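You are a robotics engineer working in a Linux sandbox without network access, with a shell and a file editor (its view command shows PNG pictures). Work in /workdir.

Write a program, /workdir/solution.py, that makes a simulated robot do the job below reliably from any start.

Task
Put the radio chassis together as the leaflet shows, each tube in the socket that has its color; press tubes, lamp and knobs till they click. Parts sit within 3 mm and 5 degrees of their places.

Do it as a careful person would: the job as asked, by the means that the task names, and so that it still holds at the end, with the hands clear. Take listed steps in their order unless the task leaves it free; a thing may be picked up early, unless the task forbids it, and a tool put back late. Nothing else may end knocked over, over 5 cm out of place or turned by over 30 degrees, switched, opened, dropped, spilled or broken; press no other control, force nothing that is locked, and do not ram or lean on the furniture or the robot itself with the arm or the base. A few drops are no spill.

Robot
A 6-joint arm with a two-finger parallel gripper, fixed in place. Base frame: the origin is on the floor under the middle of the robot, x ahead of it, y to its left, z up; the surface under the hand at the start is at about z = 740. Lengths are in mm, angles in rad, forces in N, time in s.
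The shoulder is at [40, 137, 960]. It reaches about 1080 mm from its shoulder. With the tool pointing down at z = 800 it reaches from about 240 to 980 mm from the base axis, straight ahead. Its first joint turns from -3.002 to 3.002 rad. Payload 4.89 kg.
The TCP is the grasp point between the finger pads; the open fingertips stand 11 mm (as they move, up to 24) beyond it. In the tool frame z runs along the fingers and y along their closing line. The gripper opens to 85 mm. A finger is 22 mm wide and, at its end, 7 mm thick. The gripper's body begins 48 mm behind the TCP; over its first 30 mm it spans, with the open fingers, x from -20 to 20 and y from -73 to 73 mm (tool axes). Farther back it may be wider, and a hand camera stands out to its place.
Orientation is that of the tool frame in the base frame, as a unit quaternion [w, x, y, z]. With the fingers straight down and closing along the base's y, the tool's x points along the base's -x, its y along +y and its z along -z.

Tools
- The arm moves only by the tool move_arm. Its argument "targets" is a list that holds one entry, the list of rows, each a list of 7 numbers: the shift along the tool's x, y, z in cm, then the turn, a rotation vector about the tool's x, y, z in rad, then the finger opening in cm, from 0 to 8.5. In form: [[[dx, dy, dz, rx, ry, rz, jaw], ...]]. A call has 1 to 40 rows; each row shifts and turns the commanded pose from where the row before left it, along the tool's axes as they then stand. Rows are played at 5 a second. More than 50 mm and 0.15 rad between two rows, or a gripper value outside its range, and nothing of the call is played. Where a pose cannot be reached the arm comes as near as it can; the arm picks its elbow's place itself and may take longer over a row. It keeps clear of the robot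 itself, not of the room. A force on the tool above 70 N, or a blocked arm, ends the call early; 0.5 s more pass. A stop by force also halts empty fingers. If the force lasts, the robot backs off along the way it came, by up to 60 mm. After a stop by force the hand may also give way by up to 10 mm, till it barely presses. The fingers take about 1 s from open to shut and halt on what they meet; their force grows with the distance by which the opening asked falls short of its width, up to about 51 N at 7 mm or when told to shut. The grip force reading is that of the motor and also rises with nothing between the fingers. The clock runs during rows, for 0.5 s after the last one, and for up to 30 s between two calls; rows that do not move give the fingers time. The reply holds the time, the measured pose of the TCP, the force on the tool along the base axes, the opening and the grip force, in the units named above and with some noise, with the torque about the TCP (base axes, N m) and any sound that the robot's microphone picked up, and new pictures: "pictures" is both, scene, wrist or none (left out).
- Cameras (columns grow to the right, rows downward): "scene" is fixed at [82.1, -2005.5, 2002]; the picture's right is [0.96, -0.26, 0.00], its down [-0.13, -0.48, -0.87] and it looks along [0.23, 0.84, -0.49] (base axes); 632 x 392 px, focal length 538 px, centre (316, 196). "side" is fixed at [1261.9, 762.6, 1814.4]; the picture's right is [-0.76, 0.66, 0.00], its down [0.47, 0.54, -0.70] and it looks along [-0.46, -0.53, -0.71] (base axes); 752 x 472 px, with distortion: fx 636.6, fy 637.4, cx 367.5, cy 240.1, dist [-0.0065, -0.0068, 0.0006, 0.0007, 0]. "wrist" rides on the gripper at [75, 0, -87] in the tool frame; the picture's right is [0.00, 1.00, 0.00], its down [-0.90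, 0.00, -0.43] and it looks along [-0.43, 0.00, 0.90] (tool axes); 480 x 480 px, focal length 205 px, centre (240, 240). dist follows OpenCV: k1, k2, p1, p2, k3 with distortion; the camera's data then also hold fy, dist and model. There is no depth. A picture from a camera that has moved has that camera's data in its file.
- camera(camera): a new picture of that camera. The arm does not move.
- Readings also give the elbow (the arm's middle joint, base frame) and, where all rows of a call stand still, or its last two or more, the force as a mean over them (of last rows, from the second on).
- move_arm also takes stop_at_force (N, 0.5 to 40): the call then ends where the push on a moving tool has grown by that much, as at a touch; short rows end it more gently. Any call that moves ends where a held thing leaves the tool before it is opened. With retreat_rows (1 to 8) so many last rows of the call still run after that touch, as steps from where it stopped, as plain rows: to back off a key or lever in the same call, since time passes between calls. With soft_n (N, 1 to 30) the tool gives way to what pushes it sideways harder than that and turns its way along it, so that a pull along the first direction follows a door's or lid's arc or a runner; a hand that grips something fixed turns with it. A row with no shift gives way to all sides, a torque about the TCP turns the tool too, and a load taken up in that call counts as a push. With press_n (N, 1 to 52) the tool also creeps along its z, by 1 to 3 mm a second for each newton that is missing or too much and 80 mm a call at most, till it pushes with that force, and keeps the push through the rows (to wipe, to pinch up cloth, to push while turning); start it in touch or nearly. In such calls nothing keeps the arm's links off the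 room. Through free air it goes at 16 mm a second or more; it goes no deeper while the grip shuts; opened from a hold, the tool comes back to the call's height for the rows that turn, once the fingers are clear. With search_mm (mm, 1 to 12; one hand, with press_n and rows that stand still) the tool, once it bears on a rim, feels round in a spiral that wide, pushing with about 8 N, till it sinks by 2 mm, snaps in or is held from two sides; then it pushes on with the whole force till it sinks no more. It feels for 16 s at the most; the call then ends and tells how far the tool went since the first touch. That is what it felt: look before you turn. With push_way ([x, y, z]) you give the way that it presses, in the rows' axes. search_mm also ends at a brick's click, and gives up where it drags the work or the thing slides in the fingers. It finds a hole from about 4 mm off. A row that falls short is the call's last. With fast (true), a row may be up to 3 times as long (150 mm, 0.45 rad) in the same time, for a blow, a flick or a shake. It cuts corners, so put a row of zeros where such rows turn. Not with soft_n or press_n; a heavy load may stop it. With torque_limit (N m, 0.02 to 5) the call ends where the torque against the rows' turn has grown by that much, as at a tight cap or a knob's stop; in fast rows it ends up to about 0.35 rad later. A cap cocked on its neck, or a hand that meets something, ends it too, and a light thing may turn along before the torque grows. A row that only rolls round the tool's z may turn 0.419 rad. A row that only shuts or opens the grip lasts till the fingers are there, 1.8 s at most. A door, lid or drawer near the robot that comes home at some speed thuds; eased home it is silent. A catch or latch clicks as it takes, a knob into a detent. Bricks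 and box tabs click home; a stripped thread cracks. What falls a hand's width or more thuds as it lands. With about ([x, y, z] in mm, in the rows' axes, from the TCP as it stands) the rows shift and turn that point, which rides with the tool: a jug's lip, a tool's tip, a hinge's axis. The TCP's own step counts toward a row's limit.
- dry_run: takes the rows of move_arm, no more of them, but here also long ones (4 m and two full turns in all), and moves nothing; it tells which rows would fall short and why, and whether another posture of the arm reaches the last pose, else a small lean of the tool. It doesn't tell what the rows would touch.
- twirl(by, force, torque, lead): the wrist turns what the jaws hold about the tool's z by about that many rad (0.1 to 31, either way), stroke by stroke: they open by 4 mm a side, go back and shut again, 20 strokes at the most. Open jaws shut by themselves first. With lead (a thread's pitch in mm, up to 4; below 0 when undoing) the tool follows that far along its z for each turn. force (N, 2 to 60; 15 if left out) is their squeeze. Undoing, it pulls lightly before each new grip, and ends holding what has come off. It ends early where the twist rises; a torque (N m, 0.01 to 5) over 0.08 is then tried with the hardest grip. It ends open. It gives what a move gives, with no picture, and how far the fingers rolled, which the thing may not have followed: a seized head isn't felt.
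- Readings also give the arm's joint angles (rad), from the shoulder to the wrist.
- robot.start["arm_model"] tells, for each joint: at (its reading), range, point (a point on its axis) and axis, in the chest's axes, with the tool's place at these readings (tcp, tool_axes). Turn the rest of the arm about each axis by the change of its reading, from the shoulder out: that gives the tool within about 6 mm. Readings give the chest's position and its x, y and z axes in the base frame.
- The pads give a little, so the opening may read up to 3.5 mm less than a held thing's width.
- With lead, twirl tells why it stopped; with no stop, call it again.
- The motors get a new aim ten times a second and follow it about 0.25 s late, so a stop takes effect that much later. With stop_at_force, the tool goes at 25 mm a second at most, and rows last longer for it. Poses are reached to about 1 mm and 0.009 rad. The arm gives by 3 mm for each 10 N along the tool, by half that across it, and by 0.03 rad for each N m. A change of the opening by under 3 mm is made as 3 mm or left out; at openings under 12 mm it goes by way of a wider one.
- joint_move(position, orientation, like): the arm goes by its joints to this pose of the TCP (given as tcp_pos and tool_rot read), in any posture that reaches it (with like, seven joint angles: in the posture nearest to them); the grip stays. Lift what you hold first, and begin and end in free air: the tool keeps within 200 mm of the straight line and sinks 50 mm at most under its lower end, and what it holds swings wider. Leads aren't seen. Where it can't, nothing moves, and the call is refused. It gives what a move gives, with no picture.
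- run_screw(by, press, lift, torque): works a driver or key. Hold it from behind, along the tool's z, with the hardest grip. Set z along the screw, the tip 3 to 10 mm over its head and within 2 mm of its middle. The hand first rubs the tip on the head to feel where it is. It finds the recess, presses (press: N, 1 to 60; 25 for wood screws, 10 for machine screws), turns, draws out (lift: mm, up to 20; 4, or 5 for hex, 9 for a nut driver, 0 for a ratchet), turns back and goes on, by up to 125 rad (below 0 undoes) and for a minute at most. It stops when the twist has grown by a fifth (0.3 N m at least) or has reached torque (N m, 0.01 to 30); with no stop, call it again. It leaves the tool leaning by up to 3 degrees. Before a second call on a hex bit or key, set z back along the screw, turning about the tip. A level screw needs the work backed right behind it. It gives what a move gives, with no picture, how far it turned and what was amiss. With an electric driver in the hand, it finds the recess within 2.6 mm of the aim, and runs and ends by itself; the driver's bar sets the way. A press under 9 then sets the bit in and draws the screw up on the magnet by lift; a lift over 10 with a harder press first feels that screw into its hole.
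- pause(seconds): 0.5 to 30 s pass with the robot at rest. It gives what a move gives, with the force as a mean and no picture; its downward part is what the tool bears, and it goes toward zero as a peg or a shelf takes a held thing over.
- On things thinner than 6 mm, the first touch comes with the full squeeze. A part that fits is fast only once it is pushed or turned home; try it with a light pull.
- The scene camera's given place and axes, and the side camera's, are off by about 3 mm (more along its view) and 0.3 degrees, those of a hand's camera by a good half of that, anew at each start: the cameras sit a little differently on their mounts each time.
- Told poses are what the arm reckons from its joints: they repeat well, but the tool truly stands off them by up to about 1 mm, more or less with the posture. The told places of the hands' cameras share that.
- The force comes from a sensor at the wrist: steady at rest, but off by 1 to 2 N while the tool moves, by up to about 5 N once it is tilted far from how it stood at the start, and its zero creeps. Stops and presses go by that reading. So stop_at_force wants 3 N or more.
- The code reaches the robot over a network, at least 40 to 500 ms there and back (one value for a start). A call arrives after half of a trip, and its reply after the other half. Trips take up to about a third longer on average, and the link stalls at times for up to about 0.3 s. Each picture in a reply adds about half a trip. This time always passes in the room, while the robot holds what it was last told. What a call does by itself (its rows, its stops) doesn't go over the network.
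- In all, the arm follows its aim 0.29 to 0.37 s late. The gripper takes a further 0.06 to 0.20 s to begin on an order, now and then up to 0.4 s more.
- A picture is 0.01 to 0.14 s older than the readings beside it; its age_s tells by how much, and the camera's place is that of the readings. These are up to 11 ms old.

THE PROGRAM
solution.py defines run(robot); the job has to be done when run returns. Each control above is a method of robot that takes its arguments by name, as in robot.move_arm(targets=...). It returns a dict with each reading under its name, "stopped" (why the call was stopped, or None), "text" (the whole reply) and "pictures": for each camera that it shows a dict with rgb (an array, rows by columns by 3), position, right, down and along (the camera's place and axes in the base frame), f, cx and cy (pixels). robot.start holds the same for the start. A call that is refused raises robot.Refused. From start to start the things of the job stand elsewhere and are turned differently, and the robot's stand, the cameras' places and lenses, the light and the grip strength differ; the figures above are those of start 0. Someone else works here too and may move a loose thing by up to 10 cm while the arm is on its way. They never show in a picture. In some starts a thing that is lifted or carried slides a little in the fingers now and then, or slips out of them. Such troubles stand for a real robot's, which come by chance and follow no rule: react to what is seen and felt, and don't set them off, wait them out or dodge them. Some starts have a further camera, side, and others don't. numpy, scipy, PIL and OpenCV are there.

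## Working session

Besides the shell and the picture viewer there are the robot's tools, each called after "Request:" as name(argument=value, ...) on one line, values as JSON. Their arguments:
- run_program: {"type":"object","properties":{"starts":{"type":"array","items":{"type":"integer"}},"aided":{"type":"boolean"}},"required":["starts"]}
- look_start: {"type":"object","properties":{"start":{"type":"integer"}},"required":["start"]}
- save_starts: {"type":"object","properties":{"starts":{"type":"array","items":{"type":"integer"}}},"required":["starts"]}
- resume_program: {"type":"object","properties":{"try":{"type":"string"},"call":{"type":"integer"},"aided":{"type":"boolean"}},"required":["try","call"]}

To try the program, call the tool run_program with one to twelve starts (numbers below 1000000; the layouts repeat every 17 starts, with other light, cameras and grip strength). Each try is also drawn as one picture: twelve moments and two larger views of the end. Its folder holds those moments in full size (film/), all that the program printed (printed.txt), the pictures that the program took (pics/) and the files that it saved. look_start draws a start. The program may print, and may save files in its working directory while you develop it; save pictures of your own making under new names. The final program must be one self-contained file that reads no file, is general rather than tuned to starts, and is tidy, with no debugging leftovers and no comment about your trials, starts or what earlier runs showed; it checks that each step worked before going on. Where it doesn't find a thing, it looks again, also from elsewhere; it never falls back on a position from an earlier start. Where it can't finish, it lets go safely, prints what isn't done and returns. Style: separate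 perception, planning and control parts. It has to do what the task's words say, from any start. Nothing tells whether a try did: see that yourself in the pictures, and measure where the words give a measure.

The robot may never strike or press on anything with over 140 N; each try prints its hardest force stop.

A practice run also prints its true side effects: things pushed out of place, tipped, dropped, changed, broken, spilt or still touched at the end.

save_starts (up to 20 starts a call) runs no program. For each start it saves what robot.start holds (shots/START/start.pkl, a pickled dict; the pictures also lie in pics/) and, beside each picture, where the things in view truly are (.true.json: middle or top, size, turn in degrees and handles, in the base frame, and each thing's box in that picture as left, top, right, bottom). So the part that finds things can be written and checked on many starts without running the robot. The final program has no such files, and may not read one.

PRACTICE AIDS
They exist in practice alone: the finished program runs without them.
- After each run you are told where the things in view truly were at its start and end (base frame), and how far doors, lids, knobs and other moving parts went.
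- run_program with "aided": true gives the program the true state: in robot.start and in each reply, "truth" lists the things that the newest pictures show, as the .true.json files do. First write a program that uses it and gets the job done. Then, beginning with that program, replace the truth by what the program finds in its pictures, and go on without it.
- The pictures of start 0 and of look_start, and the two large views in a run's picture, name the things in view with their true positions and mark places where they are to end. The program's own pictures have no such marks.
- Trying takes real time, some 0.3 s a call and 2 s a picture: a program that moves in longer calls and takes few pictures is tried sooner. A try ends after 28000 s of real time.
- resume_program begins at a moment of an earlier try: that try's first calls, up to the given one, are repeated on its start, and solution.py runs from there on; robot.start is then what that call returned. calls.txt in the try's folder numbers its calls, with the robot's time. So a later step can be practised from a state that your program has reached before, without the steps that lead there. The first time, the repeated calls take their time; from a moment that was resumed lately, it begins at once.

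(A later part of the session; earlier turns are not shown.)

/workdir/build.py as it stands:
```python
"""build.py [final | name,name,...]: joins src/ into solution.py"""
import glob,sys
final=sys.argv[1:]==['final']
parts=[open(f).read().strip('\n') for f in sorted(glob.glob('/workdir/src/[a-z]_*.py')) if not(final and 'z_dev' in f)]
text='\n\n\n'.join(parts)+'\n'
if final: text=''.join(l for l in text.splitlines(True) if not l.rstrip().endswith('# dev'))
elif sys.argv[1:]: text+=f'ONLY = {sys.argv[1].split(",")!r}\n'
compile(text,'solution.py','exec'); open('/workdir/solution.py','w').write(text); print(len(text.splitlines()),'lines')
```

```bash
cd /workdir && ls && wc -l src/*.py && python build.py && cat src/a_geometry.py src/b_models.py
```

```text
build.py
dev
m0.png
m1.png
m2.png
pics
runs
shots
solution.py
src
start0
summ.py
v.png
v2.png
  276 src/a_geometry.py
  252 src/b_models.py
  509 src/c_perception.py
  292 src/d_planning.py
  408 src/e_control.py
   44 src/z_dev.py
 1781 total
1781 lines
"""Puts the radio chassis together as its leaflet shows.

The file has five sections: geometry, the models of the kit and the hand, perception, planning and
control. Poses are 4 x 4 matrices in the base frame; lengths are in mm and angles in rad.
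"""
from contextlib import suppress
from dataclasses import dataclass, field, replace
from functools import lru_cache
from itertools import cycle, product

import cv2
import numpy as np
from scipy import ndimage
from scipy.spatial import cKDTree
from scipy.spatial.transform import Rotation

# ======================================================================================
# Geometry
# ======================================================================================

UP = np.array([0.0, 0.0, 1.0])
X, Y, Z = np.eye(3)


def frame(rotation=np.eye(3), origin=(0.0, 0.0, 0.0)):
    """Poses from rotations and origins; leading axes are broadcast."""
    rotation, origin = np.asarray(rotation, float), np.asarray(origin, float)
    pose = np.zeros(np.broadcast_shapes(rotation.shape[:-2], origin.shape[:-1]) + (4, 4))
    pose[..., :3, :3], pose[..., :3, 3], pose[..., 3, 3] = rotation, origin, 1.0
    return pose


def shift(x=0.0, y=0.0, z=0.0):
    return frame(origin=np.stack(np.broadcast_arrays(x, y, z), -1))


def turn(vector):
    """Poses that turn by these rotation vectors."""
    vector = np.asarray(vector, float)
    return frame(Rotation.from_rotvec(vector.reshape(-1, 3)).as_matrix().reshape(vector.shape + (3,)))


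def about(axis, angle):
    return turn(np.multiply.outer(angle, axis))


def rotation_vector(pose):
    rotation = pose[..., :3, :3]
    return Rotation.from_matrix(rotation.reshape(-1, 3, 3)).as_rotvec().reshape(rotation.shape[:-1])


def inverse(pose):
    back = np.swapaxes(pose[..., :3, :3], -1, -2)
    return frame(back, -(back @ pose[..., :3, 3:])[..., 0])


def rotate(pose, vectors):
    return vectors @ np.swapaxes(pose[..., :3, :3], -1, -2)


def apply(pose, points):
    points = np.asarray(points, float)
    return rotate(pose, points) + (pose[..., :3, 3] if points.ndim == 1 else pose[..., None, :3, 3])


def moved(pose, offset):
    """The pose shifted along the base axes."""
    return frame(origin=offset) @ pose


def turned(pose, vector, pivot):
    """The pose turned by a rotation vector about a point, both in the base frame."""
    return frame(origin=pivot) @ turn(vector) @ frame(origin=-np.asarray(pivot)) @ pose


def length(vectors):
    return np.linalg.norm(vectors, axis=-1)


def unit(vectors):
    return vectors / np.maximum(length(vectors), 1e-9)[..., None]


def dot(a, b):
    return (a * b).sum(-1)


def angle_between(a, b):
    return np.arctan2(length(np.cross(a, b)), dot(a, b))


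def spread(low, high, step):
    """The middles of equal pieces of an interval, about a step long."""
    count = max(1, round((high - low) / step))
    return low + (np.arange(count) + 0.5) * (high - low) / count


def circle(radius, step):
    angles = spread(0, 2 * np.pi, min(step / max(radius, 1e-6), np.pi / 5))
    return np.stack([np.cos(angles), np.sin(angles), 0 * angles], 1)


def slab(start, step, low, high):
    """The range of t within 0..1 for which start + t * step lies between low and high on all axes."""
    step = np.where(np.abs(step) < 1e-9, 1e-9, step)
    first, second = (low - start) / step, (high - start) / step
    return (np.maximum(np.minimum(first, second).max(-1), 0.0),
            np.minimum(np.maximum(first, second).min(-1), 1.0))


class Box:
    """A box along the axes of its frame; `cavity` is a box that is cut out of it."""

    def __init__(self, low, high, colour, cavity=None, at=np.eye(4)):
        self.low, self.high = np.minimum(low, high).astype(float), np.maximum(low, high).astype(float)
        self.colour, self.cavity, self.at, self.back = colour, cavity, at, inverse(at)

    def holds(self, points, margin=0.0):
        return np.all((points > self.low - margin) & (points < self.high + margin), -1)

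    def blocks(self, start, step, skin):
        enter, leave = slab(start, step, self.low + skin, self.high - skin)
        hit = enter < leave
        if self.cavity:
            hit &= ~(self.cavity.holds(start + enter[:, None] * step, skin)
                     & self.cavity.holds(start + leave[:, None] * step, skin))
        return hit

    def hollowed(self, sample, step, sign):
        """Samples of this box less its cavity, together with those of the cavity's walls."""
        points, vectors = sample(self, step)
        if not self.cavity:
            return points, vectors
        walls = Box(np.maximum(self.low, self.cavity.low), np.minimum(self.high, self.cavity.high), None)
        inner, inner_vectors = sample(walls, step)
        keep, inner_keep = ~self.cavity.holds(points, -0.01), ~self.cavity.holds(inner, -0.01)
        return (np.vstack([points[keep], inner[inner_keep]]),
                np.vstack([vectors[keep], sign * inner_vectors[inner_keep]]))

    def lattice(self, step, fixed):
        """Points spread over the box, with the coordinates in `fixed` set to the values given."""
        ranges = [[fixed[k]] if k in fixed else spread(self.low[k], self.high[k], step) for k in range(3)]
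        return np.stack(np.meshgrid(*ranges), -1).reshape(-1, 3)

    def plain_faces(self, step):
        faces = [(self.lattice(step, {k: side[k]}), sign * np.eye(3)[k])
                 for k in range(3) for sign, side in ((-1, self.low), (1, self.high))]
        return np.vstack([p for p, _ in faces]), np.vstack([0 * p + n for p, n in faces])

    def plain_edges(self, step):
        lines = [(self.lattice(step, {(k + 1) % 3: a[(k + 1) % 3], (k + 2) % 3: b[(k + 2) % 3]}), np.eye(3)[k])
                 for k in range(3) for a, b in product((self.low, self.high), repeat=2)]
        return np.vstack([p for p, _ in lines]), np.vstack([0 * p + t for p, t in lines])

    def faces(self, step):
        return self.hollowed(Box.plain_faces, step, -1)

    def edges(self, step):
        return self.hollowed(Box.plain_edges, step, 1)

    def sections(self, step):
        return np.zeros((0, 8))

    def creases(self, step):
        return np.zeros((0, 4, 3))


class Cone:
    """A cone stump round the z axis of its frame.

    `rims` tells which of its ends show as edges; `next_slope` is that of a cone that carries on
    smoothly from its upper end.
    """

    def __init__(self, heights, radii, colour, bore=0.0, at=np.eye(4), rims=(True, True), next_slope=None):
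        self.heights, self.radii = np.array(heights, float), np.array(radii, float) * np.ones(2)
        self.colour, self.bore, self.at, self.back, self.rims = colour, bore, at, inverse(at), rims
        self.next_slope = next_slope
        self.slope = (self.radii[1] - self.radii[0]) / (self.heights[1] - self.heights[0])

    def radius(self, z):
        return self.radii[0] + self.slope * (z - self.heights[0])

    def blocks(self, start, step, skin):
        enter, leave = slab(start[:, 2:], step[:, 2:], self.heights[0] + skin / 4, self.heights[1] - skin / 4)
        radius, growth = self.radius(start[:, 2]) - skin, self.slope * step[:, 2]
        start, step = start[:, :2], step[:, :2]
        curvature = np.maximum(dot(step, step) - growth ** 2, 1e-9)
        nearest = np.clip((radius * growth - dot(start, step)) / curvature, enter, leave)
        t = np.stack([enter, nearest, leave])
        distance = length(start + t[..., None] * step)
        hit = (enter < leave) & np.any(distance < radius + t * growth, 0)
        return hit & (distance.max(0) > self.bore + skin) if self.bore else hit

    def faces(self, step):
        rings = [(z, self.radius(z), 1, -self.slope) for z in spread(*self.heights, step / np.hypot(1, self.slope))]
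        rings += [(z, self.bore, -1, 0) for z in spread(*self.heights, step) if self.bore]
        rings += [(z, r, 0, sign) for z, outer, sign in zip(self.heights, self.radii, (-1, 1))
                  for r in spread(self.bore, outer, step)]
        return (np.vstack([r * circle(r, step) + z * Z for z, r, _, _ in rings]),
                unit(np.vstack([out * circle(r, step) + up * Z for _, r, out, up in rings])))

    def edges(self, step):
        rings = [(z, r) for z, outer, shown in zip(self.heights, self.radii, self.rims) if shown
                 for r in (outer, self.bore) if r]
        none = [np.zeros((0, 3))]
        return (np.vstack(none + [r * circle(r, step) + z * Z for z, r in rings]),
                np.vstack(none + [np.cross(Z, circle(r, step)) for _, r in rings]))

    def sections(self, step):
        """Cuts across the axis as rows of middle, axis, radius and slope; they give the outline."""
        heights = spread(*self.heights, step) if np.ptp(self.heights) > 2.2 else []
        rows = [[*apply(self.at, z * Z), *self.at[:3, 2], self.radius(z), self.slope] for z in heights]
        return np.reshape(rows, (-1, 8))

    def creases(self, step):
        """Points, tangents and both normals along a smooth upper end, which shows only as an outline."""
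        if self.rims[1] or self.next_slope is None:
            return np.zeros((0, 4, 3))
        out = circle(self.radii[1], step)
        vectors = [rotate(self.at, v) for v in (np.cross(Z, out), out - self.slope * Z, out - self.next_slope * Z)]
        return np.stack([apply(self.at, self.radii[1] * out + self.heights[1] * Z), *vectors], 1)


def lathe(*profile):
    """Cones from a start (z, r) and further points (z, r, colour, whether an edge shows there)."""
    pairs = list(zip(profile, profile[1:]))
    slopes = [(b[1] - a[1]) / (b[0] - a[0]) for a, b in pairs[1:]] + [-1e6]
    return [Cone((a[0], b[0]), (a[1], b[1]), b[2], rims=(a is profile[0], b[3]), next_slope=slope)
            for (a, b), slope in zip(pairs, slopes)]


class Shape:
    """Solids that form one body, with points sampled on its faces and on its edges."""

    def __init__(self, solids, step=4.0):
        self.solids = solids
        points, normals, colours = self.sample(lambda solid: solid.faces(step))
        free = ~self.blocks(points + 0.1 * normals, 0.01 * normals, 0.0)
        self.points, self.normals, self.colours = points[free], normals[free], colours[free]
        points, tangents, _ = self.sample(lambda solid: solid.edges(step))
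        free = ~self.blocks(points, 0.01 * tangents, 0.3)
        self.edge_points, self.edge_tangents = points[free], tangents[free]
        self.sections = np.vstack([solid.sections(step) for solid in solids])
        self.creases = np.vstack([solid.creases(step) for solid in solids])
        self.cloud = np.vstack([self.points, self.edge_points])
        self.middle = (self.cloud.min(0) + self.cloud.max(0)) / 2
        self.radius = length(self.cloud - self.middle).max()

    def sample(self, method):
        samples = [(solid, *method(solid)) for solid in self.solids]
        return (np.vstack([apply(s.at, p) for s, p, _ in samples]),
                np.vstack([rotate(s.at, v) for s, _, v in samples]),
                np.concatenate([np.full(len(p), s.colour) for s, p, _ in samples]))

    def blocks(self, start, step, skin=0.2):
        """Which of the segments from start to start + step pass deeper than `skin` through the body."""
        hit = np.zeros(len(start), bool)
        for solid in self.solids:
            hit |= solid.blocks(apply(solid.back, start), rotate(solid.back, step), skin)
        return hit

    def outline(self, eye):
        """Points and tangents of the edges and of the outline seen from `eye` (own frame)."""
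        middle, axis, radius, slope = np.split(self.sections, [3, 6, 7], 1)
        along = dot(eye - middle, axis)[:, None]
        across = eye - middle - along * axis
        cosine = (radius + slope * along) / np.maximum(length(across), 1e-6)[:, None]
        seen = np.abs(cosine[:, 0]) < 1
        sine = np.sqrt(np.maximum(1 - cosine ** 2, 0))
        sides = [cosine * unit(across) + sign * sine * np.cross(axis, unit(across)) for sign in (-1, 1)]
        creases = self.creases[dot(self.creases[:, 2:], eye - self.creases[:, :1]).prod(1) < 0]
        return (np.vstack([self.edge_points, creases[:, 0]] + [(middle + radius * side)[seen] for side in sides]),
                np.vstack([self.edge_tangents, creases[:, 1]] + [unit(axis + slope * side)[seen] for side in sides]))


# ======================================================================================
# Models of the kit and of the hand
# ======================================================================================
# A part's frame has z up and x to the back as the part sits on the chassis, and its origin in the
# middle of its foot. The chassis has x to its back, y to its left and its origin on the table.

DECK, DIAL_BLOCK = 40.0, 18.0
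SOCKETS = {'green': (4, -120), 'red': (4, 0), 'gold': (4, 120), 'black': (62, -16), 'white': (62, 120)}
CAPACITOR_RING, LAMP_RING = (62, 52), (-56, -10)
CAN_FRAMES = (4, -60), (4, 60)
SHAFTS = (-63, -114), (-63, -52), (-63, 26)
SPEAKER_SLOTS = (-72.2, 100.05)


# log(red / green), log(blue / green) and log(brightness) of the materials, less those of the table.
GREY = np.array([0.11, 0.19])
COLOURS = {
    'wood': (0.33, -0.15, 0.0), 'dark wood': (0.38, -0.13, -0.25), 'steel': (0.14, 0.01, -0.1),
    'aluminium': (0.11, 0.16, 0.3), 'rim': (0.11, 0.14, 0.3), 'brass': (0.33, -0.55, -0.4),
    'copper': (0.68, -0.6, -0.6), 'iron': (0.13, 0.15, -1.15), 'bakelite': (0.42, -0.1, -1.15),
    'getter': (0.09, 0.2, -0.45), 'red': (1.08, -0.1, -0.7), 'green': (-0.45, -0.27, -0.65),
    'gold': (0.34, -0.66, -0.3), 'white': (0.11, 0.19, 0.35), 'black': (0.13, 0.15, -1.05),
    'blue': (-0.17, 0.64, -0.8), 'amber': (0.54, -0.72, -0.1), 'gasket': (0.12, 0.2, -0.2),
    'paper': (0.15, 0.21, -0.95), 'board': (0.34, -0.01, -0.4), 'ivory': (0.16, 0.0, 0.5),
    'scale': (0.42, -0.55, 0.05), 'hole': (0.2, 0.0, -0.8)}


def slots(x, y, z, height, colour):
    """The two upright channels that hold the speaker's panel."""
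    return [Box((-6.3, s * 35.75, 0), (6.3, s * 44.95, height), colour, at=shift(x, y, z),
                cavity=Box((-3.4, 0, -5), (3.4, s * 41.8, height + 5), None)) for s in (-1, 1)]


def chassis_shape():
    def ring(place, radius, bore, height, colour):
        return Cone((0, height), radius, colour, bore, shift(*place, DECK))

    solids = [Box((-88.8, -147.4, 0), (88.8, 151, DECK), 'steel'),
              Box((40.3, -137, DECK), (83.5, -72, DECK + 38.6), 'iron'),
              Box((47, -124, DECK + 38.6), (77, -85, DECK + 50), 'iron'),
              ring(CAPACITOR_RING, 14.5, 10.85, 11, 'blue'), ring(LAMP_RING, 8, 4.9, 7, 'brass')]
    solids += [ring(place, 17.5, 13.75, 10.2, colour) for colour, place in SOCKETS.items()]
    solids += [Box((-17.7, -17.7, 0), (17.7, 17.7, 8), 'bakelite', at=shift(*place, DECK),
                   cavity=Box((-14.87, -14.87, -5), (14.87, 14.87, 15), None)) for place in CAN_FRAMES]
    for place in SHAFTS:
        at = shift(*place, DECK)
        solids += [Cone((0, 31.2), 4.8, 'brass', at=at, rims=(True, False)), Cone((31.2, 33), 11, 'brass', at=at),
                   Cone((33, 49.2), 3, 'steel', at=at, rims=(True, False)),
                   Cone((49.2, 51), (3, 1.5), 'steel', at=at, rims=(False, False))]
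    return Shape(solids + slots(*SPEAKER_SLOTS, DECK, 31.4, 'steel'))


def tube_tray_shape():
    solids = [Box((-100.5, -110, 0), (100.5, 110, 6), 'wood'), Box((-80, -14, 6), (-52, 14, 12.8), 'dark wood')]
    solids += [Box((x - 22, -100, 6), (x + 22, 100, 14), 'dark wood') for x in (9, 79)]
    return Shape(solids + [Cone((13, 14.1), 14.4, 'dark wood', at=shift(x, y), rims=(False, True))
                           for x, y in product((9, 79), (-78, 0, 78))], 2.5)


def parts_tray_shape():
    return Shape([Box((-105, -115, 0), (105, 115, 6), 'wood')] + slots(62.5, 58, 6, 28, 'dark wood'), 2.5)


def tube_shape(colour, height, radius, belly, neck):
    rise = height - neck[0]
    return Shape(lathe((0, 11.7), (3.4, 12.5, 'bakelite', True), (7.1, 12.5, 'brass', True),
                       (20.5, 12.4, 'bakelite', True), (belly[0], radius, colour, False),
                       (belly[1], radius, colour, False), (*neck, colour, True),
                       *[(neck[0] + rise * np.sin(a), 11.5 * np.cos(a), 'getter', False) for a in (0.45, 0.9, 1.3)]))


def capacitor_shape():
    return Shape(lathe((0, 8.8), (1.8, 10.4, 'aluminium', True), (62, 10.4, 'blue', True),
                       (66, 9.2, 'aluminium', True)), 3)


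def lamp_shape():
    return Shape(lathe((0, 4.1), (10.8, 4.5, 'brass', True), (15, 6.8, 'amber', False),
                       (25, 6.8, 'amber', False), (29.5, 4.7, 'amber', True)), 2)


def shield_shape():
    return Shape([Cone((0, 1), 20.55, 'rim', 18.05, rims=(True, False)),
                  Cone((1, 57), 20.55, 'mirror', 18.05, rims=(False, False)),
                  Cone((57, 58), 20.55, 'rim', 18.05, rims=(False, True))])


def knob_shape(radius, cap):
    return Shape(lathe((0, radius), (15, radius, 'bakelite', False), (16.6, radius - 1.5, 'bakelite', False))
                 + [Cone((15.5, 17.2), cap, 'brass', rims=(False, True))], 3)


def can_shape():
    return Shape([Box((-13.3, -13.3, 0.6), (13.3, 13.3, 59.4), 'copper'),
                  Cone((58.5, 60.4), 3.8, 'hole', rims=(False, True))], 3.5)


def speaker_shape():
    at, face = shift(z=37) @ about(Y, np.pi / 2), (True, False)
    return Shape([Box((-2.4, -40.75, 0), (2.4, 40.75, 84), 'board'), Cone((-2.6, -1), 33, 'gasket', 29, at, face),
                  Cone((-2.6, -1), 29, 'paper', 7.3, at, (False, False)), Cone((-2.6, -1), 7.3, 'gasket', 0, at, face),
                  Cone((2.4, 16.7), (31, 13.6), 'steel', at=at), Cone((16.7, 28.3), 12.2, 'iron', at=at)])


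def dial_shape():
    return Shape([Box((-25, -88, 0), (25, 88, 5), 'ivory'), Box((7, -83, 4), (21, 83, 5.2), 'scale')]
                 + [Cone((4, 5.2), 3.6, 'hole', at=shift(-5, y), rims=(False, True)) for y in (-70, -8, 70)])


def finger_reach(opening):
    """How far the fingertips stand beyond the TCP."""
    return np.sqrt(57.15 ** 2 - (opening / 2 - 4.9) ** 2) - 32.6


@lru_cache(None)
def hand_boxes(opening):
    """The gripper as boxes in the tool frame."""
    tip, inner = finger_reach(opening), opening / 2
    finger = [(11, inner, inner + 8, tip - 37.5, tip), (9, inner + 5, inner + 14, tip - 37.5, tip - 13),
              (19.5, inner + 1, inner + 15, tip - 66, tip - 38), (14, inner + 8, inner + 25, tip - 50, tip - 35),
              (14, inner + 8, inner + 32, -95, tip - 44)]
    boxes = [Box((-x, s * y0, z0), (x, s * y1, z1), None) for x, y0, y1, z0, z1 in finger for s in (-1, 1)]
    return boxes + [Box((-20, -max(inner + 8, 40), -100), (20, max(inner + 8, 40), -48), None),
                    Box((-38, -42, -145), (38, 42, -84), None)]


ATTACHMENTS = [Box((38, -17, -122), (100, 17, -78), None), Box((-59, -24, -119), (-38, 24, -79), None)]
DOWN = frame(np.diag([-1.0, 1.0, -1.0]))
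FULL_OPENING = 85


@dataclass(eq=False)
class Grasp:
    """A pose of the tool in a part's frame, the width that the fingers meet, and its drawbacks as a cost."""
    tool: np.ndarray
    width: float
    cost: float


def grasps(width, spots, leans, depths, offsets=(0,), cost=0.0):
    """Grasps that close along the y axes of `spots`, lean about them, and reach `depths` beyond them."""
    return [Grasp(spot @ about(Y, np.radians(lean)) @ DOWN @ shift(offset, 0, depth - finger_reach(width)), width,
                  cost + 0.1 * rank + (lean / (45 if lean > 0 else 38)) ** 2 + 0.5 * (1 - depth / max(depths)) + 0.06 * abs(offset))
            for (rank, spot), lean, depth, offset in product(enumerate(spots), leans, depths, offsets)]


@dataclass(eq=False)
class Thing:
    """Something on the table.

    `colour` is the material that marks it out, `rests` are the ways in which it can stand or lie,
    and `symmetry` tells in how many turns about its z axis it is the same (0 if it is round).
    """
    name: str
    shape: Shape
    colour: str
    rests: list
    symmetry: int = 1
    grasps: list = field(default_factory=list)
    pose: np.ndarray = None
    lost_at: np.ndarray = None
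    failures: int = 0

    @property
    def middle(self):
        return apply(self.pose, self.shape.middle)

    def lose(self):
        """Forgets the pose, but not the place where the thing was last."""
        if self.pose is not None:
            self.lost_at, self.pose = self.middle, None

    def spun_like(self, pose, model):
        """`pose`, turned about its own z axis as near to `model` as the thing's symmetry allows."""
        between = inverse(pose) @ model
        angle = np.arctan2(between[1, 0] - between[0, 1], between[0, 0] + between[1, 1])
        if self.symmetry:
            angle = round(angle * self.symmetry / (2 * np.pi)) * 2 * np.pi / self.symmetry
        return pose @ about(Z, angle)


@dataclass(eq=False)
class Seat:
    """Where a part belongs: its foot in the chassis frame, and how far it slides in from above."""
    name: str
    place: tuple
    depth: float
    clicks: bool = False
    part: Thing = None


def tilts(*degrees):
    return list(about(Y, np.radians(degrees)))


def kit():
    """The loose parts, the easiest to tell first."""
    leans = (0, 15, -15, 30, -30, 45, -45, 60, -60, 75, -75, 90, -90, 105, -105, 120, 135, 150)
    crosswise = (60, 75, -75, 90, -90, 105, -105, 120)
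    quarter = about(Z, np.pi / 2)
    both = np.eye(4), about(Z, np.pi)

    def tube(colour, height, radius, belly, neck):
        return Thing(colour + ' tube', tube_shape(colour, height, radius, belly, neck), colour, tilts(0, 89), 0,
                     grasps(2 * radius, [shift(z=np.mean(belly))], leans, (4, 7, 11, 16), (0, 4, -4))
                     + grasps(25, [shift(z=12)], crosswise, (4, 8), cost=4))

    def knob(name, radius, cap):
        return Thing(name, knob_shape(radius, cap), 'bakelite', tilts(0, 90, 20, 180), 0,
                     grasps(2 * radius, [shift(z=9)], leans, (2, 4, 6.5)))

    def can():
        return Thing('coil can', can_shape(), 'copper', tilts(0, 90), 4,
                     grasps(28, [shift(z=44), shift(z=50)], leans, (4, 7, 11, 14))
                     + grasps(28, [shift(z=z) for z in (33, 22, 12)], crosswise, (4, 9), cost=1))

    def shield():
        return Thing('shield', shield_shape(), 'rim', tilts(0, 90, 12), 0,
                     grasps(40, [shift(z=47)], leans, (6, 12)) + grasps(40, [shift(z=29), shift(z=12)], crosswise, (6,), cost=1))

    dial = grasps(50, [shift(y=y, z=2.5) @ quarter @ side for y in (0, 15, -15, 30, -30) for side in both],
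                  (0, 15, -15), (0.8, 4, 7))
    speaker = (grasps(4.8, [shift(z=77) @ quarter @ side for side in both], (0,), (6.5,))
               + grasps(81.5, [shift(z=z) @ side for z in (56, 64, 48) for side in both],
                        (0, 30, -30, 50, -50, 60, -60, 70, -70, 80, -80), (6, 10), cost=1.5))
    return [Thing('dial plate', dial_shape(), 'ivory', tilts(0), 1, dial),
            Thing('speaker', speaker_shape(), 'board', tilts(0, 44, 90, 127, -90), 1, speaker), can(), can(),
            Thing('capacitor', capacitor_shape(), 'blue', tilts(0, 90), 0,
                  grasps(21, [shift(z=50)], leans, (4, 7, 11, 14), (0, 4, -4))
                  + grasps(21, [shift(z=33), shift(z=16)], crosswise, (4, 7), cost=1)),
            tube('red', 78, 14.5, (41.6, 56), (65.9, 11.6)), tube('green', 66, 13.6, (36, 43.5), (53.7, 12)),
            tube('gold', 78, 14.5, (41.6, 56), (65.9, 11.6)), tube('white', 86, 17.6, (45, 63), (73.7, 12.1)),
            tube('black', 90, 18.9, (46.5, 66.8), (78, 11.9)),
            Thing('lamp', lamp_shape(), 'amber', tilts(0, 90), 0,
                  grasps(13.6, [shift(z=20)], leans, (2, 3.5, 5, 7), (0, 5, -5, 8, -8))
                  + grasps(30, [shift(z=15) @ about(X, np.pi / 2) @ side for side in both], (0,), (3, 4.5),
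                           (0, 4, -4, 8, -8), cost=5)),
            knob('large knob', 15.9, 8), knob('small knob', 12.4, 6.25), knob('small knob', 12.4, 6.25), shield(), shield()]


def leaflet():
    """The leaflet's steps, each a list of the seats that it fills."""
    return [[Seat('capacitor', (*CAPACITOR_RING, DECK + 0.5), 10.5)]
            + [Seat('coil can', (*place, DECK), 8) for place in CAN_FRAMES],
            [Seat(colour + ' tube', (*place, DECK + 2), 8.2, True) for colour, place in SOCKETS.items()],
            [Seat('shield', (*SOCKETS[colour], DECK), 80) for colour in ('red', 'gold')],
            [Seat('lamp', (*LAMP_RING, DECK + 1), 6, True), Seat('speaker', (*SPEAKER_SLOTS, DECK), 31.4)],
            [Seat('dial plate', (-58, -44, DECK + 33), 18)],
            [Seat(name, (*place, DECK + 41.8), 9.3, True)
             for name, place in zip(('small knob', 'large knob', 'small knob'), SHAFTS)]]
```

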